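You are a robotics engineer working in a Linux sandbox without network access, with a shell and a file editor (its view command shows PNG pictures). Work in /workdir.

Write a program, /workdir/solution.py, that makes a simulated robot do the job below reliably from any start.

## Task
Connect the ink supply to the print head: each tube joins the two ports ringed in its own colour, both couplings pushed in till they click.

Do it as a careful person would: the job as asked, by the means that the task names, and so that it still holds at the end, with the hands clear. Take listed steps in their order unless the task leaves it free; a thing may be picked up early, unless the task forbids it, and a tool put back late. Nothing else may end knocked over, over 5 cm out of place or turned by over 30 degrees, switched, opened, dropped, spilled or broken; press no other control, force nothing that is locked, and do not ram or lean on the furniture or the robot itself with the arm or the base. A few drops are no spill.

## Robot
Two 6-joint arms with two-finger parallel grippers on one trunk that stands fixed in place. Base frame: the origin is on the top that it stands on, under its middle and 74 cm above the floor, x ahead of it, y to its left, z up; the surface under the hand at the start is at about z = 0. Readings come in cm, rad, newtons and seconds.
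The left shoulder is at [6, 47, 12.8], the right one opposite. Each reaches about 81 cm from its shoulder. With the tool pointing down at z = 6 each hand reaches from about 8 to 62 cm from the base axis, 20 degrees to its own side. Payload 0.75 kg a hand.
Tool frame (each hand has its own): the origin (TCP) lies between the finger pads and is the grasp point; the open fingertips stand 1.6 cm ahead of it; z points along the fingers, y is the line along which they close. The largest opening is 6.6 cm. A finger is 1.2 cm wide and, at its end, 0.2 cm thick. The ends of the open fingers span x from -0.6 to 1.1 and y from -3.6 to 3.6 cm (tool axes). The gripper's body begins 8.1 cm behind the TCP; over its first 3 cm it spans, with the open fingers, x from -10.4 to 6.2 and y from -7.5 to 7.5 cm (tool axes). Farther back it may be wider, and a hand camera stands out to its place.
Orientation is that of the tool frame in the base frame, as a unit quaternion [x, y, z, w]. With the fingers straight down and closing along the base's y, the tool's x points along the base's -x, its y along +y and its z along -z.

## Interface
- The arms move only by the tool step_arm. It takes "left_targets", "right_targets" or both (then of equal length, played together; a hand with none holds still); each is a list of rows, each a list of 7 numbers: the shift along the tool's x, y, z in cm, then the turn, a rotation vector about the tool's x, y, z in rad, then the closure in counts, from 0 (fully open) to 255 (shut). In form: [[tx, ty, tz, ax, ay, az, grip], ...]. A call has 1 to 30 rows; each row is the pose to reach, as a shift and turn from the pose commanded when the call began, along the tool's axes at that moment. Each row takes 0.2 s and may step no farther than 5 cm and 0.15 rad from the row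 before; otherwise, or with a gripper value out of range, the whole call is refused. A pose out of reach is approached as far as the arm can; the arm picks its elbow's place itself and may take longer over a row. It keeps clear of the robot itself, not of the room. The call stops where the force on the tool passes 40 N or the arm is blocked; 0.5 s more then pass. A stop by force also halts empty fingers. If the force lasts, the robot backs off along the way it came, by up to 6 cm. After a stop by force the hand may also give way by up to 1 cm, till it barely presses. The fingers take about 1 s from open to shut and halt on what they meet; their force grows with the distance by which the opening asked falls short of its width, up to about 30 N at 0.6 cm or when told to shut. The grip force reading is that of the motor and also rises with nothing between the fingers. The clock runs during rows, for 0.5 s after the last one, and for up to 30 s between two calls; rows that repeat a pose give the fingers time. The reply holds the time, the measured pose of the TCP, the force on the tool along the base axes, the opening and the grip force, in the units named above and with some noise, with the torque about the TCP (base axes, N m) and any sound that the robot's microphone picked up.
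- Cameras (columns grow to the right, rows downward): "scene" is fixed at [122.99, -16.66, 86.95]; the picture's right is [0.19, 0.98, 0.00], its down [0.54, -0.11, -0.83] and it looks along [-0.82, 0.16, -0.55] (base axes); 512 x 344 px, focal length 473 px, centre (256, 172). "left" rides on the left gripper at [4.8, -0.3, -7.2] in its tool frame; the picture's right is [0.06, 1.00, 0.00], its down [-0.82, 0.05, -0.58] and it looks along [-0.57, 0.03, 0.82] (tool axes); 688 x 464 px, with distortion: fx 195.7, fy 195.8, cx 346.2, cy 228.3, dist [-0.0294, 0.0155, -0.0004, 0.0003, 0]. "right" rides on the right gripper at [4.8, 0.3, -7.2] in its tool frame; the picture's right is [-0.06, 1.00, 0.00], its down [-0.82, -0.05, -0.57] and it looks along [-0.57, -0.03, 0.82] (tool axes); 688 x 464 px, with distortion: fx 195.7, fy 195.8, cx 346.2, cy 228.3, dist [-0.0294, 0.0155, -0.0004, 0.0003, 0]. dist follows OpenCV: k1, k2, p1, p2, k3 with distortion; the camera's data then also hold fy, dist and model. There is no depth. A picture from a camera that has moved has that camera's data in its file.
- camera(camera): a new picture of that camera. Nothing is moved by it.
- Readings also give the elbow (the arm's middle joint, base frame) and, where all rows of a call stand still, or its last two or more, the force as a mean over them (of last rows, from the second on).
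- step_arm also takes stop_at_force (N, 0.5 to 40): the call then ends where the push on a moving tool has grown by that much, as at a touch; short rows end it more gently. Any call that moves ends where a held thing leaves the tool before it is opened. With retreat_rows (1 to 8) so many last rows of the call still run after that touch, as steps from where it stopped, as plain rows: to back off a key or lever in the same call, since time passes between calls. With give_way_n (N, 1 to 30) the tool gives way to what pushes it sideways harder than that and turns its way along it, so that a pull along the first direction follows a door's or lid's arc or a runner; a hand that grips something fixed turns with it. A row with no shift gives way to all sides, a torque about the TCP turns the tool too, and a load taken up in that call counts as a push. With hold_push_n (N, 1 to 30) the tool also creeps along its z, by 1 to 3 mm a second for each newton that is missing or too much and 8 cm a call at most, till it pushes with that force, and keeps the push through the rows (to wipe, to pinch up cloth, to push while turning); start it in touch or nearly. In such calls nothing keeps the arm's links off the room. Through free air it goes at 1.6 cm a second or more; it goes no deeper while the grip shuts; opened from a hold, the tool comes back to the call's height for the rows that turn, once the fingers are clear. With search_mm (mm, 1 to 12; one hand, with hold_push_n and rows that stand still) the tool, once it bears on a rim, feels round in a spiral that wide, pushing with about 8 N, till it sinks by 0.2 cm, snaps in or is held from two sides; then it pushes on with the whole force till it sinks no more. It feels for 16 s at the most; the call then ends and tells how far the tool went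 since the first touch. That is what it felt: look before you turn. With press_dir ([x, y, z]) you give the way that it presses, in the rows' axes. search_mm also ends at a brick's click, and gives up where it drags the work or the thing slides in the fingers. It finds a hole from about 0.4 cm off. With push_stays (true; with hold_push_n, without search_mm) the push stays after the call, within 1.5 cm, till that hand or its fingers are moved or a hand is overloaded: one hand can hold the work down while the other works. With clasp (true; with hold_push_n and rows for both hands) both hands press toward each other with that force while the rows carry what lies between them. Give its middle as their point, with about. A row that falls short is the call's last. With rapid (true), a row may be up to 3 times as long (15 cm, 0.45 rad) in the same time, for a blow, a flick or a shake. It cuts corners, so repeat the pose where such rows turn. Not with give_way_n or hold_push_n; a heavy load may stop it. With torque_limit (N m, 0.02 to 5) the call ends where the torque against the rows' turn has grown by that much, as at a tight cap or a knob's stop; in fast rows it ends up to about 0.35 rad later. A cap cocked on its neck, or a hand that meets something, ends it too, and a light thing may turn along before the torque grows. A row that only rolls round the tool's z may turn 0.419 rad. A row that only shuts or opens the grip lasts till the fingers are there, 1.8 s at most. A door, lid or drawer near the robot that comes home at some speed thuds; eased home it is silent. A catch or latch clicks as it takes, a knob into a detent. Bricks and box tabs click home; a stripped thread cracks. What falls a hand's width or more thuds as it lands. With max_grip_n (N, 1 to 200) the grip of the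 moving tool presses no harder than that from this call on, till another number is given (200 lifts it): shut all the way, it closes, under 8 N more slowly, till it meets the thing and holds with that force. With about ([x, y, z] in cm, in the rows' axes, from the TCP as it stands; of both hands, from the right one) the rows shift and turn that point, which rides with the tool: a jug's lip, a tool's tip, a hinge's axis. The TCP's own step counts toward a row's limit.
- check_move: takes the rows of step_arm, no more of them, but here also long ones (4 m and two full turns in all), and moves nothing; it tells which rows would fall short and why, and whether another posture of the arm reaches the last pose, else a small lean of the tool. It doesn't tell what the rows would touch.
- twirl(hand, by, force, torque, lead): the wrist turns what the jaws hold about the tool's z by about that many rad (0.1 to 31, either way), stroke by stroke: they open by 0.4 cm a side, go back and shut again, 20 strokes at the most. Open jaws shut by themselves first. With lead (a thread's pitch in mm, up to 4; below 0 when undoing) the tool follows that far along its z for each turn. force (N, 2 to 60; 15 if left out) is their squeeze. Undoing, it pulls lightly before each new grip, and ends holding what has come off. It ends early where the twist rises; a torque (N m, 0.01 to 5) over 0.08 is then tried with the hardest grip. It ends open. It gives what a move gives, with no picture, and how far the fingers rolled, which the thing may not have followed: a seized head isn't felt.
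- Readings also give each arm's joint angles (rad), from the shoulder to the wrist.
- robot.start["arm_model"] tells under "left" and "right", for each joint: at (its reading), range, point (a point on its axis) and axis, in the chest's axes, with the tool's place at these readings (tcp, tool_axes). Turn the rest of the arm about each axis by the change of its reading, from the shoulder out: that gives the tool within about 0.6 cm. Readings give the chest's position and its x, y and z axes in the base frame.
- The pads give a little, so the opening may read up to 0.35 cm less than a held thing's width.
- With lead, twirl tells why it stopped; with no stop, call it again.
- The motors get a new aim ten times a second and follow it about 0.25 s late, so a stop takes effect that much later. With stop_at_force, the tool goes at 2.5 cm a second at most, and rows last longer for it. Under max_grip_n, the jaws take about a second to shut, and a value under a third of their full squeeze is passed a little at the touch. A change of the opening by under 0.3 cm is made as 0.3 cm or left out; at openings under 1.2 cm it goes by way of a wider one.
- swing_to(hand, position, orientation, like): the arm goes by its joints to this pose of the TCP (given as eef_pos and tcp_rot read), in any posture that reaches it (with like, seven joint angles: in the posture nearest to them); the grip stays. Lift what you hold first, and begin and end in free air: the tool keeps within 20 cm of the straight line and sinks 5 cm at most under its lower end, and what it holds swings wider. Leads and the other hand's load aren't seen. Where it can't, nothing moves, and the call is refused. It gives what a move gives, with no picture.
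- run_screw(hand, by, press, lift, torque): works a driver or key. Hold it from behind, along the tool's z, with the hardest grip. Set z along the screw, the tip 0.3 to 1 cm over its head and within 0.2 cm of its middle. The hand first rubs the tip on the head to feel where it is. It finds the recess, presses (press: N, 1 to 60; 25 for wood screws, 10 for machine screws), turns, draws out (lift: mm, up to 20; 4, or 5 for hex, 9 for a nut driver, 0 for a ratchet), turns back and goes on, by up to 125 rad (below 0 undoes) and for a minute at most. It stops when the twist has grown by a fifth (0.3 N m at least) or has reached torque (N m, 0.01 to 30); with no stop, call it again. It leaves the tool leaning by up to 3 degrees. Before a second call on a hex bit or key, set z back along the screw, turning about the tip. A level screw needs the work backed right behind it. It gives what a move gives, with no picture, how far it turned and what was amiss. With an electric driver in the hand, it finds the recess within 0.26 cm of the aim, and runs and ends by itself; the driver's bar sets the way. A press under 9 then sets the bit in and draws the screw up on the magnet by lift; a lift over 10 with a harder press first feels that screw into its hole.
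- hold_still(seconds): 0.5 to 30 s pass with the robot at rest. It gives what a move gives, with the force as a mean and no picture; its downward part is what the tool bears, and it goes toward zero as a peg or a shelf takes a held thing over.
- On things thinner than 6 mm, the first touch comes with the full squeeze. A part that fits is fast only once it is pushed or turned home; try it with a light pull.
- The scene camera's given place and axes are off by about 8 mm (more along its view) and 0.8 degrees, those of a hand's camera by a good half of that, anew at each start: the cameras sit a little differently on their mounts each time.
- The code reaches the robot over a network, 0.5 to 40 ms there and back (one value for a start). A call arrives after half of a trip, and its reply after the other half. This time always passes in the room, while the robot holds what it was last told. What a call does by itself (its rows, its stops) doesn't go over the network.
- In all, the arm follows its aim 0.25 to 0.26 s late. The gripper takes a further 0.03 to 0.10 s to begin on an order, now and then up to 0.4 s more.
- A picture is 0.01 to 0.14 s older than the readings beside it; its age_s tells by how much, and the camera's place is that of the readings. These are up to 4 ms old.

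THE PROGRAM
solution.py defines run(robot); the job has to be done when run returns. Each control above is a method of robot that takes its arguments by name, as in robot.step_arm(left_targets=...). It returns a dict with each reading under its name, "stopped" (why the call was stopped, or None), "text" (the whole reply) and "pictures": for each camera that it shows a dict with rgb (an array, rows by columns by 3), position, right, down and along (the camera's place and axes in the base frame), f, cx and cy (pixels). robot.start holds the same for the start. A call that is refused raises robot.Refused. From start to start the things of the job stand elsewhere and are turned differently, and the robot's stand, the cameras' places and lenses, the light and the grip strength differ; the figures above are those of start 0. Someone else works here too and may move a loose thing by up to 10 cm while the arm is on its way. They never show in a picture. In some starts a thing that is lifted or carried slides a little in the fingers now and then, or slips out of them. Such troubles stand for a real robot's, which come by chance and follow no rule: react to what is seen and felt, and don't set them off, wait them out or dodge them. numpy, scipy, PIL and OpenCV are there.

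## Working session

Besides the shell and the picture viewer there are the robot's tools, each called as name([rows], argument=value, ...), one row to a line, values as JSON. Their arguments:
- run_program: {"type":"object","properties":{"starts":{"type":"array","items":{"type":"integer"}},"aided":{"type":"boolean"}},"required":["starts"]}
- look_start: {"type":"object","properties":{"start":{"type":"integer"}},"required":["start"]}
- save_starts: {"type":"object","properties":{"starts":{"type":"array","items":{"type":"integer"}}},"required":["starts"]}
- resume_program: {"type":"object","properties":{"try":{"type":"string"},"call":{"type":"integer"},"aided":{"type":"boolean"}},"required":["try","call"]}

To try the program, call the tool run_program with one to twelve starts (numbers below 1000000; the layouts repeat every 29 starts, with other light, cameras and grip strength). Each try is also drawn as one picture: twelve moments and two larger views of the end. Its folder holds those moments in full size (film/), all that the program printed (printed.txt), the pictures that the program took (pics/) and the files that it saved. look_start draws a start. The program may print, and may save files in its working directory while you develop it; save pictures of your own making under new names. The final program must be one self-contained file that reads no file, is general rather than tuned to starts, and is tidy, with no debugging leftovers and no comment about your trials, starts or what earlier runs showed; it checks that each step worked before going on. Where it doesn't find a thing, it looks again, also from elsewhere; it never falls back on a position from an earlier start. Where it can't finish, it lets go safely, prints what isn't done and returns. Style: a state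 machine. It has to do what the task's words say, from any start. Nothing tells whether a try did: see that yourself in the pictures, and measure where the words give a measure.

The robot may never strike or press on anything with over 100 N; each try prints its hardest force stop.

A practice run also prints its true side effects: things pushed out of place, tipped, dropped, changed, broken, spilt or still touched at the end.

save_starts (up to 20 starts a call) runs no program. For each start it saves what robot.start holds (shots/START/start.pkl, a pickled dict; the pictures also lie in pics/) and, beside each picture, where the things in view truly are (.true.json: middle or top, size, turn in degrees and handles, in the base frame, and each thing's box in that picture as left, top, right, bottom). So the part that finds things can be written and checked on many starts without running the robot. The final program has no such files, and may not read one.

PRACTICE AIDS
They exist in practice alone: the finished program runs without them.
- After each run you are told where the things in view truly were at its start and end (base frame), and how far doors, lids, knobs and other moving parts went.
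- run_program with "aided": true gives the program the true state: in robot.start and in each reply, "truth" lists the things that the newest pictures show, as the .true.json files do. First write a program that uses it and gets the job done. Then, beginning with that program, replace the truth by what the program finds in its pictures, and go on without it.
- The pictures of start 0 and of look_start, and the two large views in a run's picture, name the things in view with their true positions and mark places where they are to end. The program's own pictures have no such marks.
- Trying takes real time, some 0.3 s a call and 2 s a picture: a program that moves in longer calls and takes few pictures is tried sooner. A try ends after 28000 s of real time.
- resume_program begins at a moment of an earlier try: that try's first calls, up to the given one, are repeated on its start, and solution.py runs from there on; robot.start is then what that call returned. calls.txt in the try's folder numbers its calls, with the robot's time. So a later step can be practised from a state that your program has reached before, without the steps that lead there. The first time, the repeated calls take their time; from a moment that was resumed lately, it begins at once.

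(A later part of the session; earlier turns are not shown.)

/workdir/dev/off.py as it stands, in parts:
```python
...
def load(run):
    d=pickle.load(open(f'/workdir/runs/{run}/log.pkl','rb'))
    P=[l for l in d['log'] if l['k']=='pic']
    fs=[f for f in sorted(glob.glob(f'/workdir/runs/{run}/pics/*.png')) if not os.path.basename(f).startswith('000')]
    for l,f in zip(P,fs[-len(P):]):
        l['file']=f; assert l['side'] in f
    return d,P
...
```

```bash
cd /workdir; sed -n 420,660p src/g_job.py; cat src/f_room.py
```

```text
        if not self.workable(self.pose, 1.0):
            return self.shift
        if self.clearing:
            return self.shift if self.looks < 3 and self.in_the_way(self.pose) else self.choose
        return self.pick

    def shift(self):
        """Takes the coupling by its upper half, clear of other tubes, and moves it to a free spot."""
        self.grasp = self.upright_grasp(self.pose, 'shallow')
        if self.grasp is None or self.looks % 3 == 0:
            return self.tug
        if not self.hover(self.near_couplings):
            return self.find
        dbg('style', np.degrees(self.grasp.style[1:3]), self.grasp.style[3])  #dbg
        spot = self.free_spot(self.grasp, 1.5 * self.looks)
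        beside_coupling = self.plans[0].crowding(self.colour, self.pose) > 0.38
        if spot is None or (beside_coupling and self.looks % 3 == 1):
            return self.tug
        self.move_aside(spot, 0.9)
        return self.find

    def tug(self):
        """Draws a coupling that is hidden or out of reach into the open by its tube."""
        goal = self.lying.get(self.end, self.row.port(self.colour))[:2]
        poses = np.vstack([np.zeros((0, 3))] + [plan.stretches(self.colour) for plan in self.plans])
        apart = np.linalg.norm(poses[:, :2] - goal, axis=1)
        poses, apart = poses[apart > 3.8], apart[apart > 3.8]
        if not len(poses):
            return self.find
        toward = goal - poses[:, :2] + [0, 3 * self.arm.sign]
        poses[:, 2] += np.pi * (np.cos(poses[:, 2] - np.arctan2(toward[:, 1], toward[:, 0])) < 0)
        costs = (np.abs(apart - 3 - 0.5 * self.looks) + 80 * self.clutter(self.AROUND * 0.6, poses)
                 + 2 * (self.row.middle[0] + 4 - poses[:, 0]).clip(0)
                 + 12 * self.room.under_tubes(poses + [2, 0, 0], self.side))
        for i in np.argsort(costs)[:40:2]:
            self.grasp = self.upright_grasp(poses[i], 'tube')
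            if self.grasp:
                break
        else:
            return self.find
        dbg('tug', self.grasp.pose, np.degrees(self.grasp.style[1:3]), self.grasp.style[3])  #dbg
        if not self.hover(self.near_stretches):
            return self.find
        spot = self.free_spot(self.grasp, 6.0, 26.0 - min(apart[i], 12))
        if spot is not None:
            self.move_aside(spot, 0.05)
        return self.find

    def pick(self):
        """Takes the coupling deep between the fingers and notes how it sits there."""
        self.grasp = Grasp(self.pose)
        if not self.hover(self.near_couplings):
            return self.find
        choosy = self.looks < 5
        if choosy and self.plans[0].crowding(self.colour, self.pose) > 0.04:
            return self.shift
        if not 1.0 < self.take(self.grasp) < (1.36 if choosy else 1.6):
            self.let_go()
            return self.find if self.looks % 2 else self.shift
        place, tool = self.arm.pose()
        ahead = level(np.arctan2(tool[1, 0], tool[0, 0]))
        middle = place + ahead * ((np.r_[self.pose[:2], 0] - place) @ ahead)
        # The camera and the fingertips differ on where the table is; the truth lies between.
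        middle[2] = BODY_RADIUS + 0.05 + 0.5 * min(place[2] - self.grasp.place[2], self.arm.floor)
        middle += ahead * (front_edge(self.eye.look(), middle, ahead) or 0)
        self.held = tool.T @ (middle - place) * [1, 0, 1]
        self.held_axis = tool.T @ ahead * [1, 0, 1]
        dbg('held', self.held, self.held_axis, truth_of(self.colour, middle))  #dbg
        self.arm.go((place + 1.5 * UP, tool), (place + 5 * UP - 1.5 * ahead, tool))
        return self.carry

    def carry(self):
        self.port = self.row.port(self.colour) + self.port_error[self.side]
        self.pitch, self.jams = 0.0, 0
        arrived = self.holding() and self.travel(*self.aimed(-3.2, (0, 1.2)), height=8)
        if not self.holding():
            return self.lost
        if not arrived:
            return self.lay_back
        self.arm.go(self.aimed(-1.6))
        self.sight_port()
        self.aims = [(0, 0), (0, 0.45), (0, -0.45), (0, 0.9)]
        return self.enter

    def enter(self):
        """Feels for the hole with the stem's tip, at the next place that is to be tried."""
        if not self.aims:
            return self.lay_back
        self.aside = np.array(self.aims.pop(0))
        arm = self.arm
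        if self.off_port()[0] > -1.0:
            arm.go(self.aimed(-1.3, self.aside))
        for depth in (-0.7, -0.45, -0.25):
            arm.go(self.aimed(depth, self.aside))
            dbg('near', *self.off_port(), arm.trail.T.ravel() * 1e3)  #dbg
            if depth > -0.5 and np.abs(self.off_port()[1] - self.aside).max() < 0.06:
                break
        arm.go(self.aimed(0.0, self.aside), free=False)
        for radius in (0, 0.15, 0.3):
            if radius:
                self.feel_round(radius)
            if 'snap' in arm.reply['text'] or self.shove(6):
                return self.try_latch
            if not self.holding():
                return self.lost
            if self.off_port()[0] > 0.15:
                return self.push
        return self.enter

    def push(self):
        """Pushes along the port's axis, rocking about the tip if need be, till it clicks."""
        still = [(0, 0)] * 2
        for force, least_depth, rocks in (
                (8, 0, still), (10, 0.1, still), (12, 0.27, still), (14, 0.35, still),
                (13, 0.4, [(2, 0), (4, 0), (6, 0), (6, 0)]),
                (13, 0.4, [(3, 0), (0, 0), (-2, 0), (-4, 0), (-6, 0), (-6, 0)]),
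                (14, 0.4, [(-3, 0), (0, 0), (0, 1.5), (0, 3), (0, 0), (0, -1.5), (0, -3), (0, 0)]),
                (17, 0.5, still)):
            if self.off_port()[0] < least_depth or self.arm.reply['stopped'] or not self.holding():
                break
            if self.shove(force, rocks):
                return self.try_latch
        self.eye.look()  #dbg
        return self.try_latch if self.off_port()[0] > 0.8 else self.back_out

    def try_latch(self):
        """A latched coupling withstands a light pull."""
        self.relax()
        depth = self.off_port()[0]
        for _ in range(2):
            self.shove(-4)
        if not self.holding() or self.off_port()[0] < depth - 0.45:
            return self.back_out
        depth, aside = self.off_port()
        self.port_error[self.side] += 0.4 * self.row.axes @ np.clip([LATCHED_DEPTH - depth, *aside], -0.15, 0.15)
        return self.release

    def back_out(self):
        """After a jam, draws the stem out and sets it at another slant."""
        self.relax()
        self.arm.go(self.aimed(-1.6, self.aside), free=False)
        if not self.holding():
            return self.lost
        self.sight_port()
        self.jams += 1
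        if self.jams > 2:
            return self.lay_back
        self.pitch = -self.pitch or np.copysign(0.12, self.aside[1])
        self.aims = [self.aside] + [aim for aim in ((0, 0), (0, 0.3), (0, -0.3)) if aim != tuple(self.aside)]
        return self.enter

    def release(self):
        arm = self.arm
        self.relax()
        self.room.home.add(self.end)
        self.unchecked = set(SIDES)
        arm.set_opening(2.3)
        place, tool = arm.pose()
        arm.go((place + 1.5 * UP + 0.5 * self.row.out, tool), (place + 6 * UP + 3 * self.row.out, tool))
        dbg('HOME', self.end, truth_now(self))  #dbg
        return self.choose

    def lay_back(self):
        """Lays the coupling down again, to take it anew."""
        if self.off_port()[0] > -3:
            self.arm.go(self.aimed(-3.2, (0, 1.2)))
        spot = self.free_spot(self.grasp, 3.0) or self.grasp
        self.travel(*spot.above(5), height=8)
        self.put_down(spot)
        return self.find

    def lost(self):
        """The coupling has left the fingers."""
        self.lying[self.end] = np.r_[self.arm.pose()[0][:2], 0]
        self.relax()
        self.let_go(UP + 0.4 * self.row.out)
        return self.find

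    def check_ports(self):
        """Looks along a row to see that every coupling still sits in its port."""
        if not self.unchecked:
            return self.finish
        self.take_turn(self.side if self.side in self.unchecked else min(self.unchecked))
        self.arm.want_opening(OPEN)
        doubtful = {colour: [] for side, colour in self.room.home if side == self.side}
        for out, along in ((7, 3), (7, -4), (6, 8)):
            place = self.row.middle + self.row.axes @ [out, along * self.arm.sign, 8]
            if doubtful and self.travel(place, hand_axes(np.pi)):
                view = self.eye.look()
                view = (sight_row(view, self.row, 0.15) or [view])[0]
                for colour in list(doubtful):
                    doubtful[colour].append(seat(view, self.row, colour))
                    if 'home' in doubtful[colour]:
                        del doubtful[colour]
        dbg('check', doubtful)  #dbg
        self.unchecked.remove(self.side)
        self.checks += 1
        for colour, seats in doubtful.items():
            if seats:
                self.room.home.remove((self.side, colour))
                self.lying.pop((self.side, colour), None)
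                self.visits[self.side, colour] = 0
        if self.checks > 12:
            return self.finish
        for colour, seats in doubtful.items():
            if 'proud' in seats:
                self.colour, self.looks = colour, 0
                return self.reseat
        return self.choose

    def reseat(self):
        """Takes hold of a coupling that stands in its port unlatched."""
        arm, self.grasp = self.arm, Grasp([self.row.middle[0] + 15, 26 * self.arm.sign, self.arm.sign * np.pi / 2])
        self.held = self.grasp.tool.T @ (np.r_[self.grasp.pose[:2], BODY_RADIUS] - self.grasp.place)
        self.held_axis = self.grasp.tool.T @ level(self.grasp.pose[2])
        self.port = self.row.port(self.colour) + self.port_error[self.side]
        self.aside, self.pitch, self.jams = np.zeros(2), 0.0, 0
        arm.want_opening(2.3)
        if not self.travel(*self.aimed(0.1, (0, 4))):
            return self.find
        arm.go(self.aimed(0.1, (0, 1)), self.aimed(0.1))
        arm.set_opening(0)
        arm.set_opening(0)
        return self.push if self.holding() else self.lost

    def finish(self):
        self.park()
        for side, colour in itertools.product(SIDES, COLOURS):
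            if (side, colour) not in self.room.home:
                print(f'Not done: the {colour} tube is not connected on the {side}.')


def run(robot):
    Job(robot).run()


# ---------------------------------------------------------------- keeping clear

def mirrored(points):
    points = np.array(points, float)
    return np.vstack([points, points * [1, -1, 1]])


def finger_ends(opening):
    return mirrored([[-0.6, opening / 2 + 0.1, 1.6], [0.85, opening / 2 + 0.1, 1.6]])


def hand_hull(opening):
    """Points on the outside of the fingers and of the gripper's body, in the tool frame."""
    fingers = [[side * (0.7 + 1.9 * t), opening / 2 + 0.25 + 2.5 * t, 1.6 - 6.3 * t]
               for side in (-1, 1) for t in np.linspace(0, 1, 5)]
    rail = [[x, y, z] for x in (-2.5, 2.5) for y in (0, 2.5, 5, 7.5) for z in (-8, -10.3)]
    mounts = [[6.2, 1.2, -8.1], [6.2, 1.2, -9.6], [-7, 2.5, -12], [-11.4, 0, -10.3],
              [-11.4, 2.5, -10.3], [-12.6, 2.5, -12.8], [-9, 2.5, -14.6]]
    wrist = [[x, 4, z] for x in (-4, 4) for z in (-16, -23)]
    return mirrored(fingers), mirrored(rail + mounts + wrist)


class Room:
    """The boxes, the arms' feet and the couplings that are home."""

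    FOOT_RADIUS = 12.0
    BOX_HEIGHT, TALL_HEIGHT, SET_BACK = 7.6, 20.0, 0.8

    def __init__(self, arms):
        self.feet = [arm.chain.points[0, :2] for arm in arms]
        self.rows = {}
        self.home = set()

    def hides(self, points, eye):
        hidden = np.zeros(points.shape[:-1], bool)
        for row in self.rows.values():
            hidden |= row.hides(points, eye)
        for foot in self.feet:
            hidden |= np.linalg.norm(points[..., :2] - foot, axis=-1) < self.FOOT_RADIUS + 0.5
        return hidden

    def under_tubes(self, poses, side):
        """Which poses lie where connected tubes hang in the air, in front of their ports."""
        row, sign = self.rows[side], SIDES[side]
        outermost = max((sign * row.port(colour)[1] for s, colour in self.home if s == side), default=-np.inf)
        return (poses[..., 0] < row.middle[0] + 12.5) & (sign * poses[..., 1] < outermost + 3.5)

    def gap(self, points, side, feet=True):
        """Distance of the nearest point from anything hard but the table."""
        gaps = []
        for owner, row in self.rows.items():
            out, along, _ = row.local(points).T
            doubt = 0.0 if owner == side else 1.2
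            beyond = np.abs(along + 1.5 * SIDES[owner]) - row.half_length - 1.5
            for depth, top in ((0, self.BOX_HEIGHT), (self.SET_BACK, self.TALL_HEIGHT)):
                apart = np.column_stack([out + depth, beyond, points[:, 2] - top])
                gaps.append(np.linalg.norm(apart.clip(0), axis=1) + apart.max(1).clip(max=0) - doubt)
            for colour in (colour for s, colour in self.home if s == owner):
                nearest = row.port(colour) + np.outer(out.clip(0, 4.0), row.out)
                gaps.append(np.linalg.norm(points - nearest, axis=1) - BODY_RADIUS - doubt)
        for foot in self.feet * feet:
            radius = np.where(points[:, 2] < 4, self.FOOT_RADIUS, 8.0)
            gaps.append(np.linalg.norm(points[:, :2] - foot, axis=1) - radius)
        return float(np.min(gaps, initial=50))

    def clearance(self, arm, q, opening):
        place, tool, joints, _ = arm.chain.links(q + arm.offset)
        fingers, body = (place + points @ tool.T for points in hand_hull(opening))
        forearm = joints[2] + np.outer(np.linspace(0, 1, 6), joints[4] - joints[2])
        return min(self.gap(np.vstack([fingers, body]), arm.side),
                   self.gap(forearm, arm.side, feet=False) - 3.5, body[:, 2].min() - 0.5,
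                   arm.sign * body[:, 1].min() + 32 if arm.sign > 0 else 32 - body[:, 1].max())


class Grasp:
    """A way to come down on a thing whose middle lies at this pose (x, y, heading).

    A 'deep' grasp takes a coupling with the fingertips on the table, a 'shallow' one with
    the fingertips above any tube beside it; a 'tube' grasp takes a tube.
    """

    HOVER = 6.0
    OPENINGS = {'deep': 2.8, 'shallow': 2.3, 'tube': 1.7}

    def __init__(self, pose, kind='deep', lean=LEAN, roll=0.0, flipped=False):
        self.pose, self.style = np.array(pose, float), (kind, lean, roll, flipped)
        self.kind, self.opening = kind, self.OPENINGS[kind]
        heading = pose[2] + np.pi * flipped
        self.tool = hand_axes(heading, lean, roll)
        self.up = rotation(level(heading) * roll) @ UP
        place = np.r_[pose[:2], TUBE_RADIUS if kind == 'tube' else BODY_RADIUS] - self.tool @ [0.17, 0, 1.3]
        spare = (place + finger_ends(self.opening) @ self.tool.T)[:, 2].min()
        self.place = place - self.up * (min(spare, 0) if kind == 'shallow' else spare) / self.up[2]

    def above(self, height):
        return self.place + height * self.up, self.tool

    def moved(self, pose):
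        return Grasp(pose, *self.style)

    def clearance(self, arm, room):
        """The least gap on the way down; negative where it is out of reach."""
        gaps = []
        for height, opening in ((0, self.opening), (3, self.opening), (self.HOVER, OPEN)):
            q = arm.posture(*self.above(height))
            gaps.append(-1.0 if q is None else room.clearance(arm, q, opening))
            if gaps[-1] < 0:
                break
        return min(gaps)
```

```bash
cd /workdir; cat src/e_map.py; cat dev/hook.py; cat dev/off.py; cat build.sh
```

```text
# ---------------------------------------------------------------- the couplings

def patch(along, across, step=0.15):
    """Points that fill a rectangle, and its mirror image, in a coupling's own axes."""
    a, b = np.meshgrid(np.arange(along[0], along[1] + 1e-6, step),
                       np.arange(across[0], across[1] + 1e-6, step))
    points = np.column_stack([a.ravel(), b.ravel()])
    return np.vstack([points, points * [1, -1]])


def laid(points, poses):
    """The points, given in a coupling's axes, for each pose (x, y, heading)."""
    x, y, heading = (v[..., None] for v in np.moveaxis(np.asarray(poses, float), -1, 0))
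    a, b = points.T
    return np.stack([x + a * np.cos(heading) - b * np.sin(heading),
                     y + a * np.sin(heading) + b * np.cos(heading)], -1)


class Plan:
    """What a view shows of a level plane, as seen from straight above."""

    STEP = 0.125
    BODY = patch((-1.15, 1.15), (0.1, 0.55))
    FLANKS = patch((-1.2, 1.2), (0.85, 1.3))
    ENDS = np.vstack([patch((1.4, 2.0), (0.35, 0.65)), patch((-2.3, -1.7), (0.6, 0.75))])
    AHEAD = patch((2.4, 3.6), (0.1, 0.4), 0.3)
    COLLAR = patch((-1.9, -1.45), (0.05, 0.2))
    TUBE = patch((-3.8, -2.3), (0.05, 0.2))
    BETWEEN_FINGERS = patch((-1.5, 0.9), (0.85, 1.6))
    BEYOND_SHADOW = np.vstack([patch((-1.5, 2.0), (1.6, 2.0), 0.2), patch((2.2, 3.0), (0.6, 2.0), 0.2)])
    LINE = patch((-1.2, 1.2), (0.06, 0.06), 0.3)
    VERGES = patch((-1.2, 1.2), (0.5, 0.8), 0.3)

    def __init__(self, view, fingers, room, height=BODY_RADIUS):
        reach = min(1.25 * (view.place[2] - height) + 2, 32)
        self.view, self.height = view, height
        self.origin = view.place[:2] - reach
        steps = np.arange(0, 2 * reach, self.STEP)
        x, y = np.meshgrid(self.origin[0] + steps, self.origin[1] + steps)
        points = np.stack([x, y, np.full_like(x, height)], -1)
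        pixels = view.pixels(points)
        self.seen = view.inside(pixels) & (np.linalg.norm(points - view.place, axis=-1)
                                           < 1.6 * (view.place[2] - height) + 1)
        self.seen[[0, -1]] = self.seen[:, [0, -1]] = False
        if fingers is not None:
            self.seen &= sample(fingers.astype(np.float32), pixels) < 0.5
        self.seen &= ~room.hides(points, view.place)
        self.rgb = sample(cv2.GaussianBlur(view.image, (0, 0), 0.5), pixels)
        r, g, b = np.moveaxis(np.log((self.rgb + 12) / (table_colour(view) + 12)), -1, 0)
        tan = self.seen & (np.abs(b - g) < 0.11) & (np.abs(r - g + 0.02) < 0.16) & (g > -0.8)
        self.bare = cv2.erode(tan.astype(np.uint8), np.ones((3, 3), np.uint8)).astype(np.float32)
        weight = cv2.blur(self.bare, (33, 33))[..., None]
        table = (cv2.blur(self.rgb * self.bare[..., None], (33, 33))
                 + 0.01 * table_colour(view)) / (weight + 0.01)
        # The floor is white and the robot black, too: keep to the table and to slim things.
        self.top = np.zeros(self.seen.shape, np.uint8)
        tan_points = cv2.findNonZero(cv2.erode(self.bare, self.disc(0.4)))
        if tan_points is not None:
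            cv2.fillConvexPoly(self.top, cv2.convexHull(tan_points), 1)
        self.top = cv2.dilate(self.top, self.disc(0.4))
        self.scores = {colour: (score * self.seen * self.top).astype(np.float32)
                       for colour, score in hue_scores(self.rgb, table).items()}
        black = cv2.morphologyEx(self.scores['black'], cv2.MORPH_CLOSE, self.disc(0.3))
        wide = cv2.morphologyEx(black, cv2.MORPH_OPEN, self.disc(1.4))
        self.scores['black'] = black * (1 - cv2.dilate(wide, self.disc(0.8)))

    def disc(self, radius):
        return cv2.getStructuringElement(cv2.MORPH_ELLIPSE, (2 * int(radius / self.STEP) + 1,) * 2)

    def read(self, layer, points):
        return sample(np.asarray(layer, np.float32), (points - self.origin) / self.STEP)

    def likeness(self, colour, poses):
        """How much a coupling of this colour each pose looks like; a clear one gets about 1.5."""
        def mean(layer, points):
            return self.read(self.scores[layer], laid(points, poses)).mean(-1)

        collar = mean('white', self.COLLAR)
        if colour == 'black':
            collar -= past(collar, 0.3, 0.0)
        return (mean(colour, self.BODY) - 0.9 * mean(colour, self.FLANKS)
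                - 0.4 * mean(colour, self.ENDS) - 0.3 * mean(colour, self.AHEAD)
                + 0.4 * collar + 0.3 * mean(colour, self.TUBE))

    def couplings(self, colour):
        """The couplings of this colour in full view, as (likeness, pose), the likeliest first."""
        fill = cv2.GaussianBlur(self.scores[colour], (0, 0), 0.45 / self.STEP)
        core = (fill > 0.55) & (fill - cv2.GaussianBlur(fill, (0, 0), 1.3 / self.STEP) > 0.2)
        labels, count = ndimage.label(core)
        found = []
        for label in range(1, count + 1):
            spot = self.origin + np.argwhere(labels == label).mean(0)[::-1] * self.STEP
            headings = np.arange(0, 2 * np.pi, np.pi / 12)
            poses = np.array([[*(spot + slide * level(h)[:2]), h]
                              for h in headings for slide in (-0.3, 0, 0.4, 0.8)])
            for size in (1, 1, 0.5, 0.25, 0.12):
                best = poses[np.argmax(self.likeness(colour, poses))]
                poses = best + size * np.array(list(itertools.product(
                    (-0.2, 0, 0.2), (-0.2, 0, 0.2), (-0.1, -0.05, 0, 0.05, 0.1))))
            likeness = float(self.likeness(colour, best[None])[0])
            whole = self.read(self.seen, laid(np.vstack([self.BODY, self.COLLAR]), best)).mean()
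            if likeness > 0.75 and whole > 0.97:
                found.append((likeness, best))
        found.sort(key=lambda item: -item[0])
        return [item for i, item in enumerate(found)
                if all(np.linalg.norm(item[1][:2] - pose[:2]) > 4 for _, pose in found[:i])]

    def stretches(self, colour):
        """Poses along the middle of the tube of this colour."""
        line = cv2.GaussianBlur(self.scores[colour], (0, 0), 0.2 / self.STEP)
        crest = (line > 0.4) & ((line >= ndimage.maximum_filter1d(line, 5, 0))
                                | (line >= ndimage.maximum_filter1d(line, 5, 1)))
        spots = self.origin + np.argwhere(crest)[::3, ::-1][:1500] * self.STEP
        if not len(spots):
            return np.zeros((0, 3))
        poses = np.array([[[*spot, h] for h in np.arange(0, np.pi, np.pi / 20)] for spot in spots])
        fit = (self.read(self.scores[colour], laid(self.LINE, poses)).mean(-1)
               - 2 * self.read(self.scores[colour], laid(self.VERGES, poses)).mean(-1))
        return poses[np.arange(len(spots)), fit.argmax(1)][fit.max(1) > 0.6]

    def cover(self, colour, zone, pose):
        return float(self.read(self.scores[colour], laid(zone, pose)).mean())

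    def crowding(self, colour, pose):
        """How much else lies where the fingers shut on this coupling, its shadow apart."""
        covers = {other: self.cover(other, self.BETWEEN_FINGERS, pose) for other in COLOURS}
        covers['black'] = min(covers['black'], 3 * self.cover('black', self.BEYOND_SHADOW, pose))
        return sum(covers.values()) - covers[colour]

    def clutter(self, colour, points):
        """How much of other tubes lies at the points, and which of them show the table top."""
        others = np.max([score for c, score in self.scores.items() if c != colour], 0)
        return self.read(others, points), self.read(self.seen * self.top, points) > 0.9


def seat(view, row, colour):
    """How the coupling of this colour sits in its port: 'home', 'proud' or 'gone'."""
    table = table_colour(view)

    def cover(shade, outs, sides):
        zone = patch(outs, sides, 0.1)
        pixels = view.pixels(row.port(colour) + zone @ row.axes.T[:2])
        return hue_scores(sample(view.image, pixels), table)[shade].mean()

    body = cover(colour, (1.7, 2.3), (0.05, 0.55))
    collar, far_collar = (cover('white', outs, (0.0, 0.2)) for outs in ((2.9, 3.3), (3.8, 4.2)))
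    shoulders = cover(colour, (3.0, 3.3), (0.55, 0.65))
    dbg('seat', colour, body, collar, far_collar, shoulders)  #dbg
    if body > 0.4 and collar > 0.4 and (colour != 'white' or shoulders < 0.5):
        return 'home'
    return 'proud' if body > 0.4 and far_collar > 0.4 else 'gone'


def front_edge(view, middle, ahead):
    """How far a held coupling sits ahead of where its middle is thought to be, or None."""
    table = table_colour(view)
    steps = np.arange(-3.6, 3.6, 0.025)
    shifts = np.arange(-1.0, 1.0, 0.025)
    score = 0
    for sides, end, sign, weight in (((0.38, 0.46, 0.54), BODY_HALF, 1, 1.0), ((0.05, 0.1), STEM_END, 1, 0.6),
                                     ((0.48, 0.55), -BODY_HALF, -1, 0.5)):
        sides = np.r_[sides, -np.array(sides)]
        rise = np.sqrt(BODY_RADIUS ** 2 - sides ** 2) * (end != STEM_END)
        lines = middle + np.outer(sides, np.cross(UP, ahead)) + np.outer(rise, UP)
        rgb = sample(view.image, view.pixels(lines[:, None] + np.outer(steps, ahead)))
        r, g, b = np.moveaxis(np.log((rgb + 6) / (table + 6)), -1, 0)
        bare = (past(np.hypot(r - g, b - g), 0.3, 0.08) * past(g, -1.7, -1.2)).mean(0)
        step = ndimage.gaussian_filter1d(bare, 5, order=1) * 12.5
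        score = score + weight * sign * np.interp(shifts + end, steps, step)
    dbg('edge', shifts[score.argmax()], score.max())  #dbg
    return shifts[score.argmax()] if score.max() > 0.6 else None


# ---- dev hook
import pickle as _pk, time as _t
np.set_printoptions(precision=2, suppress=True, linewidth=220)
class _Stop(BaseException): pass
LIMIT=1500
LOG=[]; NOTE=[]
def trace(arm):
    r=arm.reply
    LOG.append(dict(k='step',side=arm.side,q=arm.q.copy(),aim=arm.aim.copy(),read={k:v for k,v in r.items() if k not in('pictures','truth','text')},text=[l for l in r['text'].split('\n') if not l.startswith(('left','right','time','chest'))]))
def dbg(*a):
    NOTE.append('[%d %.0f] '%(_P.n,_P.t)+' '.join(('%.2f'%x if isinstance(x,(float,np.floating)) else str(x)) for x in a))
def truth_of(col,near,T=None):
    T=T or _P.truth
    if not T: return ''
    k=[np.array(k) for t in T if t['name']==col+' ink tube' for k in t['corners']]
    if not k: return ''
    k=min(k,key=lambda k:np.linalg.norm(k-near))
    c=[t for t in T if t['name']==col+' coupling' and np.linalg.norm(np.array(t['centre'])-k)<3]
    return 'T %s %s %s'%(c[0]['centre'] if c else '',c[0]['tilt'] if c else '',k)
def truth_now(job): return truth_of(job.colour,job.port)
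class _P:
    n=0;t=0;truth=None
    def __init__(s,r): s.r=r; s.start=r.start; s.Refused=r.Refused; s.last=r.start
    def __getattr__(s,name):
        def f(**kw):
            _P.n+=1
            if _P.t>LIMIT: raise _Stop()
            o=getattr(s.r,name)(**kw)
            if name=='camera':
                p=o['pictures'][kw['camera']]
                _P.truth=o.get('truth')
                LOG.append(dict(k='pic',n=_P.n,side=kw['camera'],pic={k:v for k,v in p.items() if k!='rgb'},truth=o.get('truth'),read={k:v for k,v in s.last.items() if k not in('pictures','truth','text')}))
            elif 'time' in o: s.last=o;_P.t=o['time'];_P.truth=o.get('truth') or _P.truth
            return o
        return f
_run=run
def run(robot):
    t0=_t.time();c0=_t.process_time()
    try: _run(_P(robot))
    except _Stop: pass
    finally:
        _pk.dump(dict(log=LOG,start={k:v for k,v in robot.start.items() if k!='pictures'}),open('log.pkl','wb'))
        open('notes.txt','w').write('\n'.join(NOTE)+'\n')
        print('calls',_P.n,'sim',_P.t,'real %.0f cpu %.0f'%(_t.time()-t0,_t.process_time()-c0))
import pickle,types,sys,glob,json,os
import numpy as np,cv2
from PIL import Image
np.set_printoptions(precision=2,suppress=True,linewidth=220)
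G={'dbg':lambda *a:print('   ',*a) if G.get('V') else None,'trace':lambda a:None}
for f in sorted(glob.glob('/workdir/src/*.py')): exec(compile(open(f).read(),f,'exec'),G)
globals().update({k:v for k,v in G.items() if not k.startswith('__')})
def load(run):
    d=pickle.load(open(f'/workdir/runs/{run}/log.pkl','rb'))
    P=[l for l in d['log'] if l['k']=='pic']
    fs=[f for f in sorted(glob.glob(f'/workdir/runs/{run}/pics/*.png')) if not os.path.basename(f).startswith('000')]
    for l,f in zip(P,fs[-len(P):]):
        l['file']=f; assert l['side'] in f
    return d,P
def pic(l): return dict(l['pic'],rgb=np.array(Image.open(l['file']).convert('RGB')))
class Fake:
    def __init__(s,d): s.start=d['start']
    def camera(s,camera): return {'pictures':{camera:pic(s.l)}}
def look(eye,l):
    eye.arm.read(l['read']);eye.arm.robot.l=l
    return eye.look()
#!/bin/bash
# build.sh dev [limit] | final
cd /workdir
if [ "$1" = final ]; then cat src/*.py | grep -v '#dbg$' > solution.py
else cat src/*.py $3 dev/hook.py | sed "s/^LIMIT=.*/LIMIT=${2:-1500}/" > solution.py; fi
python3 -m py_compile solution.py && wc -l solution.py
```

```bash
cd /workdir; cat > dev/sounds.py <<'E'
import pickle,sys,glob,re,collections
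C=collections.Counter()
for run in sys.argv[1:]:
    d=pickle.load(open(f'/workdir/runs/{run}/log.pkl','rb'))
    for l in d['log']:
        if l['k']=='step':
            for t in l['text']:
                C[re.sub(r'[-\d.]+','#',t)[:160]]+=1
                if 'heard' in t and 'snap' not in t: print(run,l['side'],l['read']['time'],t,l['read'][l['side']+'_eef_pos'])
for k,v in C.most_common(40): print(v,k)
E
python3 dev/sounds.py $(ls runs | grep -E '^01[5-9]'); python3 dev/notes.py 019_start1002 330 400
```

```text
017_start4 right 197.3 heard: pop [18.83, -10.52, 3.98]
018_start7 left 521.7 heard: pop [24.39, 18.37, 4.99]
474 stops so far: #, the hardest at # N
357 stops so far: #
181 heard: snap
165 stopped in row # (right hand): the force on the tool changed by as much as was asked; the commanded pose now lies on the row's line, as far along as the tool go
141 stopped in row # (left hand): the force on the tool changed by as much as was asked; the commanded pose now lies on the row's line, as far along as the tool got
2 heard: pop
2 stopped in row # (right hand): the held thing left the tool; the commanded pose is now the measured one
1 stopped in row # (right hand): the force on the tool passed its limit at # N (the readings are from after the stop); the commanded pose is now the measured one
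1 stopped in row # (left hand): the arm was blocked; the commanded pose is now the measured one
===== 019_start1002 29,-27,h272 >pick took(-0.22,1.24) sight z4.1 t91 | 12:0.97* pull0.97 OK
[271 362] R-blue 31,-14,h286 >pick c0.23 >shift c0.29 to 33,-27,h-77/0.5 took(0.13,1.26)
[288 388] R-blue 31,-25,h279 >pick
```

```bash
cd /workdir; python3 dev/notes.py 019_start1002; grep -n "^\[2[6-9][0-9] " runs/019_start1002/notes.txt | cut -c1-220
```

```text
===== 019_start1002
[58 79] R-yellow 44,-18,h277
[62 84] R-white 27,-9,h269 >shift to 27,-27,h-89/0.7 took(0.01,1.25)
[77 103] R-white 27,-27,h270
[81 109] R-blue 25,-16,h274 >shift c0.27 to 30,-27,h-78/0.5 took(0.01,1.25)
[96 128] R-blue 30,-27,h281
[100 134] R-pink 25,-38,h272 >shift to 28,-36,h-77/1.0 took(-0.01,1.25)
[115 152] R-pink 28,-36,h281
[120 161] L-black 37,17,h87 >shift c0.20 to 35,25,h95/0.3 took(-0.07,1.25)
[135 179] L-black 35,25,h95
[139 185] L-pink 22,15,h92 >shift c0.23 [0 16]  to 26,30,h83/1.0 took(0.27,1.25)
[154 204] L-pink 26,30,h87
[158 210] L-blue 22,26,h99 >shift [0 16]  to 25,37,h90/1.6 took(0.03,1.26)
[173 229] L-blue 25,37,h92
[177 235] L-pink 26,30,h89 >pick c0.42 >shift c0.42 to 43,32,h46/1.4 >tug at 26,26,h90 c0.36 to 42,29,h49/1.4 took(0.50,0.34)
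[197 261] L-pink 45,32,h50 >pick took(-0.24,1.26) sight z3.6 t88 | 14:0.86* pull0.84 OK
[228 307] R-pink 24,-29,h265 >shift to 29,-27,h-74/0.2 took(0.02,1.26)
[243 326] R-pink 29,-27,h272 >pick took(-0.22,1.24) sight z4.1 t91 | 12:0.97* pull0.97 OK
[271 362] R-blue 31,-14,h286 >pick c0.23 >shift c0.29 to 33,-27,h-77/0.5 took(0.13,1.26)
[288 388] R-blue 31,-25,h279 >pick took(-0.19,1.24) sight | 12:0.92* pull0.94 OK
[317 428] L-blue 25,21,h98 >pick took(-0.09,1.26) sight | 12:0.88* pull0.87 OK
[345 461] L-white 28,33,h84 >pick took(-0.03,1.25) sight z4.0 t89 | 12:0.89* pull0.89 OK
[375 499] R-white 29,-25,h272 >pick took(-0.21,1.26) sight z3.8 t91 | 6:0.12 o0.13 6:0.13 o0.14 14:0.82* pull0.84 OK
[409 543] R-green 36,-22,h272 >pick c0.30 >shift c0.30 to 34,-27,h-96/0.2 took(-0.07,1.25)
[426 564] R-green 34,-28,h263 >pick took(-0.16,1.26) sight z3.8 t90 | 12:0.91* pull0.90 OK
[456 604] L-green 31,28,h99 >pick took(0.01,1.25) sight z4.0 t90 | 12:0.93* pull0.91 OK
[485 638] L-black 35,25,h99 >pick took(-0.12,1.25) sight z4.0 t89 | 12:0.91* pull0.89 OK
[514 674] R-black 37,-29,h256 >pick took(-0.03,1.25) sight z3.9 t90 | 6:0.15 o0.18 12:0.86* pull0.84 OK
[545 712] R-yellow 44,-18,h278 >pick took(-0.07,1.25) sight z4.2 t90 | 12:1.07* pull1.04 OK
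[575 750] L-yellow 38,27,h90 >pick took(-0.10,1.26) sight z3.9 t89 | 12:0.90* pull0.88 OK >check_ports {check {}} >check_ports {check {}} >check_ports >finish
148:[260 350] near -0.46 [0.   0.03] [  3.18  -7.38   0.96   0.27 -15.22   5.76   3.04  11.79   7.16   4.08   4.85   2.57]
149:[262 352] shove 6 0.27 [-0.02 -0.05] [-0.37 -0.06 -0.25] [13.5, 9.1, -9.1]   T [17.9, -18.8, 4.0] 91 [ 20.  -18.8   4. ]
150:[262 352] STATE push right pink
151:[263 354] shove 8 0.49 [-0.04 -0.07] [-0.37 -0.06 -0.25] [19.4, 12.1, -6.1]   T [17.7, -18.8, 4.0] 91 [ 19.8 -18.8   3.9]
152:[264 355] shove 10 0.54 [-0.05 -0.08] [-0.3   0.05 -0.4 ] [23.1, 12.3, -6.4]   T [17.6, -18.8, 4.0] 91 [ 19.7 -18.8   3.9]
153:[265 356] shove 12 0.97 [-0.05 -0.09] [-0.16  0.05  0.04] [24.9, 11.9, -6.8] SNAP  T [17.2, -18.8, 4.0] 91 [ 19.3 -18.8   3.9]
154:[265 356] STATE try_latch right pink
155:[267 358] shove -4 0.96 [-0.02 -0.06] [-0.12  0.05  0.15] [-12.4, -7.9, 1.7]   T [17.2, -18.8, 4.0] 91 [ 19.3 -18.8   3.9]
156:[268 359] shove -4 0.97 [-0.03 -0.07] [-0.09  0.08  0.26] [-12.1, -5.8, 2.2]   T [17.2, -18.8, 4.0] 91 [ 19.3 -18.8   3.9]
157:[268 359] STATE release right pink
158:[271 362] HOME ('right', 'pink') T [17.2, -18.8, 4.0] 91 [ 19.3 -18.8   3.9]
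159:[271 362] STATE choose right pink
160:[271 362] STATE find right blue
161:[275 366] found [ 31.33 -14.27   4.99]
162:[275 366] STATE pick right blue
163:[277 370] close [ 31.35 -14.43   5.01] [ 0.02 -0.16  0.02] 0.23
164:[277 370] STATE shift right blue
165:[279 373] close [ 31.29 -14.25   5.01] [-0.06  0.18  0.  ] 0.29
166:[279 373] style [0. 0.] False
167:[279 373] spot [ 32.82 -27.    -1.35] 0.54
168:[283 377] took 0.13 1.26 33.30 [-0.21  0.13  0.4 ]
169:[286 381] put 1.26
170:[288 388] STATE find right blue
171:[292 394] found [ 31.25 -25.4    4.87]
172:[292 394] STATE pick right blue
173:[294 399] close [ 31.19 -25.31   4.86] [-0.06  0.08 -0.01] 0.00
174:[296 403] touch [ 0.02 -0.    0.06] stopped in row 9 (right hand): the force on the tool changed by as muc [3.5, 2.8, -0.4]
175:[298 404] took -0.19 1.24 32.60 [0.01 0.01 0.08]
176:[299 404] edge 0.10 1.47
177:[299 404] held [0.27 0.   1.34] [0.82 0.   0.57] T   [ 30.4 -23.5   0.7]
```

```bash
cd /workdir; cat > dev/t16.py <<'E'
import sys; sys.path.insert(0,'dev')
from off import *
d,P=load(sys.argv[1]); col=sys.argv[2]
last=None
for l in P:
    T=l['truth'] or []
    s=[(t['name'],t['centre'],t.get('size'),t.get('tilt'),t.get('turn'),t.get('corners')) for t in T if t['name'].startswith(col)]
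    if s!=last and l['n']>int(sys.argv[3]): print(l['n'],l['side'],l['read']['time'],s)
    last=s
print(P[-1]['truth'][0])
E
python3 dev/t16.py 019_start1002 pink 220; ls runs/019_start1002 runs/019_start1002/film; cat runs/019_start1002/printed.txt
```

```text
230 right 308.5 [('pink ink tube', [27.8, -6.4, 1.3], None, None, None, [[23.7, -27.4, 0.7], [23.7, -27.4, 0.7], [31.8, 5.1, 1.2], [19.3, 5.4, 4.1]]), ('pink coupling', [23.5, -29.5, 0.7], [1.4, 1.4, 4.4], 90, None, None), ('pink coupling', [17.2, 5.5, 4.0], [1.4, 1.4, 4.4], 89, None, None)]
245 right 329.7 [('pink ink tube', [30.3, -5.1, 1.3], None, None, None, [[28.0, -25.5, 0.7], [28.0, -25.5, 0.7], [33.4, 5.3, 1.0], [19.3, 5.4, 4.1]]), ('pink coupling', [28.1, -27.6, 0.7], [1.4, 1.4, 4.4], 90, None, None), ('pink coupling', [17.2, 5.5, 4.0], [1.4, 1.4, 4.4], 89, None, None)]
254 right 341.4 [('pink ink tube', [30.3, -5.1, 1.3], None, None, None, [[28.0, -25.5, 0.7], [28.0, -25.5, 0.7], [33.4, 5.3, 0.9], [19.3, 5.4, 4.1]]), ('pink coupling', [28.1, -27.6, 0.7], [1.4, 1.4, 4.4], 90, None, None), ('pink coupling', [17.2, 5.5, 4.0], [1.4, 1.4, 4.4], 89, None, None)]
258 right 348.0 [('pink ink tube', [31.0, -6.0, 2.0], None, None, None, [[21.7, -18.9, 4.0], [36.4, -13.1, 0.9], [33.6, 2.5, 1.0], [19.3, 5.4, 4.1]]), ('pink coupling', [19.7, -18.9, 4.1], [1.4, 1.4, 4.4], 91, None, None), ('pink coupling', [17.2, 5.5, 4.0], [1.4, 1.4, 4.4], 89, None, None)]
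273 right 363.7 [('pink ink tube', [29.8, -6.3, 1.9], None, None, None, [[19.3, -18.8, 3.9], [34.3, -13.6, 0.8], [33.5, 2.1, 1.0], [19.3, 5.4, 4.1]]), ('pink coupling', [17.2, -18.8, 4.0], [1.4, 1.4, 4.4], 91, None, None), ('pink coupling', [17.2, 5.5, 4.0], [1.4, 1.4, 4.4], 89, None, None)]
290 right 392.4 [('pink ink tube', [28.3, -10.7, 1.6], None, None, None, [[19.5, -18.9, 4.0], [34.0, -21.6, 0.4], [26.6, 1.3, 2.1], [19.6, 5.4, 4.0]]), ('pink coupling', [17.5, -18.8, 4.0], [1.4, 1.4, 4.4], 90, None, None), ('pink coupling', [17.5, 5.5, 4.0], [1.4, 1.4, 4.4], 90, None, None)]
303 right 411.2 [('pink ink tube', [28.3, -10.7, 1.7], None, None, None, [[19.5, -18.9, 4.0], [34.0, -21.6, 0.5], [26.6, 1.3, 2.1], [19.6, 5.4, 4.0]]), ('pink coupling', [17.5, -18.8, 4.0], [1.4, 1.4, 4.4], 90, None, None), ('pink coupling', [17.5, 5.5, 4.0], [1.4, 1.4, 4.4], 90, None, None)]
319 left 429.5 [('pink ink tube', [28.3, -10.7, 1.6], None, None, None, [[19.5, -18.9, 4.0], [34.0, -21.6, 0.4], [26.6, 1.3, 2.1], [19.6, 5.4, 4.0]]), ('pink coupling', [17.5, -18.8, 4.0], [1.4, 1.4, 4.4], 90, None, None), ('pink coupling', [17.5, 5.5, 4.0], [1.4, 1.4, 4.4], 90, None, None)]
332 left 447.2 [('pink ink tube', [28.3, -10.8, 1.6], None, None, None, [[19.5, -18.9, 4.0], [34.0, -21.7, 0.4], [26.6, 1.3, 2.1], [19.6, 5.4, 4.0]]), ('pink coupling', [17.5, -18.8, 4.0], [1.4, 1.4, 4.4], 90, None, None), ('pink coupling', [17.5, 5.5, 4.0], [1.4, 1.4, 4.4], 90, None, None)]
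360 left 481.4 [('pink ink tube', [28.3, -10.7, 1.8], None, None, None, [[19.5, -18.9, 4.0], [34.0, -21.7, 0.4], [26.7, 1.3, 2.2], [19.6, 5.4, 3.9]]), ('pink coupling', [17.5, -18.8, 4.0], [1.4, 1.4, 4.4], 90, None, None), ('pink coupling', [17.5, 5.5, 4.0], [1.4, 1.4, 4.4], 90, None, None)]
386 right 512.9 [('pink ink tube', [28.3, -10.8, 1.8], None, None, None, [[19.5, -18.9, 4.0], [33.9, -21.7, 0.3], [26.6, 1.3, 2.2], [19.6, 5.4, 3.9]]), ('pink coupling', [17.5, -18.8, 4.0], [1.4, 1.4, 4.4], 90, None, None), ('pink coupling', [17.5, 5.5, 4.0], [1.4, 1.4, 4.4], 90, None, None)]
390 right 519.5 [('pink ink tube', [27.2, -4.7, 2.4], None, None, None, [[19.5, -18.6, 4.0], [22.0, -18.0, 4.1], [33.5, 1.2, 0.4], [19.6, 5.4, 3.9]]), ('pink coupling', [17.5, -18.7, 4.1], [1.4, 1.4, 4.4], 89, None, None), ('pink coupling', [17.5, 5.5, 4.0], [1.4, 1.4, 4.4], 91, None, None)]
411 right 544.8 [('pink ink tube', [26.3, -4.5, 2.3], None, None, None, [[19.5, -18.6, 4.0], [22.0, -18.0, 4.2], [33.0, 1.8, 0.3], [19.6, 5.4, 3.9]]), ('pink coupling', [17.5, -18.7, 4.0], [1.4, 1.4, 4.4], 89, None, None), ('pink coupling', [17.5, 5.5, 4.0], [1.4, 1.4, 4.4], 91, None, None)]
428 right 567.7 [('pink ink tube', [26.3, -4.5, 2.3], None, None, None, [[19.5, -18.6, 4.0], [22.0, -18.0, 4.2], [33.0, 1.7, 0.3], [19.6, 5.4, 3.9]]), ('pink coupling', [17.5, -18.7, 4.0], [1.4, 1.4, 4.4], 89, None, None), ('pink coupling', [17.5, 5.5, 4.0], [1.4, 1.4, 4.4], 91, None, None)]
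441 right 585.3 [('pink ink tube', [26.3, -4.5, 2.2], None, None, None, [[19.5, -18.6, 4.0], [22.0, -18.0, 4.2], [33.0, 1.7, 0.3], [19.6, 5.4, 3.9]]), ('pink coupling', [17.5, -18.7, 4.0], [1.4, 1.4, 4.4], 89, None, None), ('pink coupling', [17.5, 5.5, 4.0], [1.4, 1.4, 4.4], 91, None, None)]
458 left 605.6 [('pink ink tube', [26.3, -4.5, 2.2], None, None, None, [[19.5, -18.6, 4.0], [22.0, -18.1, 4.2], [33.0, 1.7, 0.2], [19.6, 5.4, 3.9]]), ('pink coupling', [17.5, -18.7, 4.0], [1.4, 1.4, 4.4], 89, None, None), ('pink coupling', [17.5, 5.5, 4.0], [1.4, 1.4, 4.4], 91, None, None)]
560 right 732.1 [('pink ink tube', [26.3, -4.5, 2.3], None, None, None, [[19.5, -18.6, 4.0], [22.0, -18.1, 4.1], [33.0, 1.7, 0.3], [19.6, 5.4, 3.9]]), ('pink coupling', [17.5, -18.7, 4.0], [1.4, 1.4, 4.4], 89, None, None), ('pink coupling', [17.5, 5.5, 4.0], [1.4, 1.4, 4.4], 91, None, None)]
577 left 751.9 [('pink ink tube', [26.4, -4.6, 2.4], None, None, None, [[19.5, -18.6, 4.0], [22.0, -18.0, 4.1], [33.0, 1.7, 0.3], [19.6, 5.5, 3.9]]), ('pink coupling', [17.5, -18.7, 4.0], [1.4, 1.4, 4.4], 89, None, None), ('pink coupling', [17.5, 5.5, 4.0], [1.4, 1.4, 4.4], 91, None, None)]
606 left 786.8 [('pink ink tube', [26.4, -4.5, 2.4], None, None, None, [[19.5, -18.6, 4.0], [22.0, -18.0, 4.1], [33.0, 1.7, 0.3], [19.6, 5.5, 3.9]]), ('pink coupling', [17.5, -18.7, 4.0], [1.4, 1.4, 4.4], 89, None, None), ('pink coupling', [17.5, 5.5, 4.0], [1.4, 1.4, 4.4], 91, None, None)]
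{'name': 'yellow ink tube', 'centre': [26.6, 5.0, 2.9], 'corners': [[19.3, -14.2, 4.0], [25.4, -11.6, 3.3], [24.1, 22.7, 3.4], [19.3, 24.5, 4.0]], 'top_z': 4.0}
runs/019_start1002:
calls.txt
film
film.png
log.pkl
notes.txt
pics
printed.txt
solution.py

runs/019_start1002/film:
00_0s.png
01_35s.png
02_60s.png
03_94s.png
04_142s.png
05_199s.png
06_248s.png
07_341s.png
08_469s.png
09_611s.png
10_681s.png
11_793s.png
calls 610 sim 793.5 real 1315 cpu 22
```

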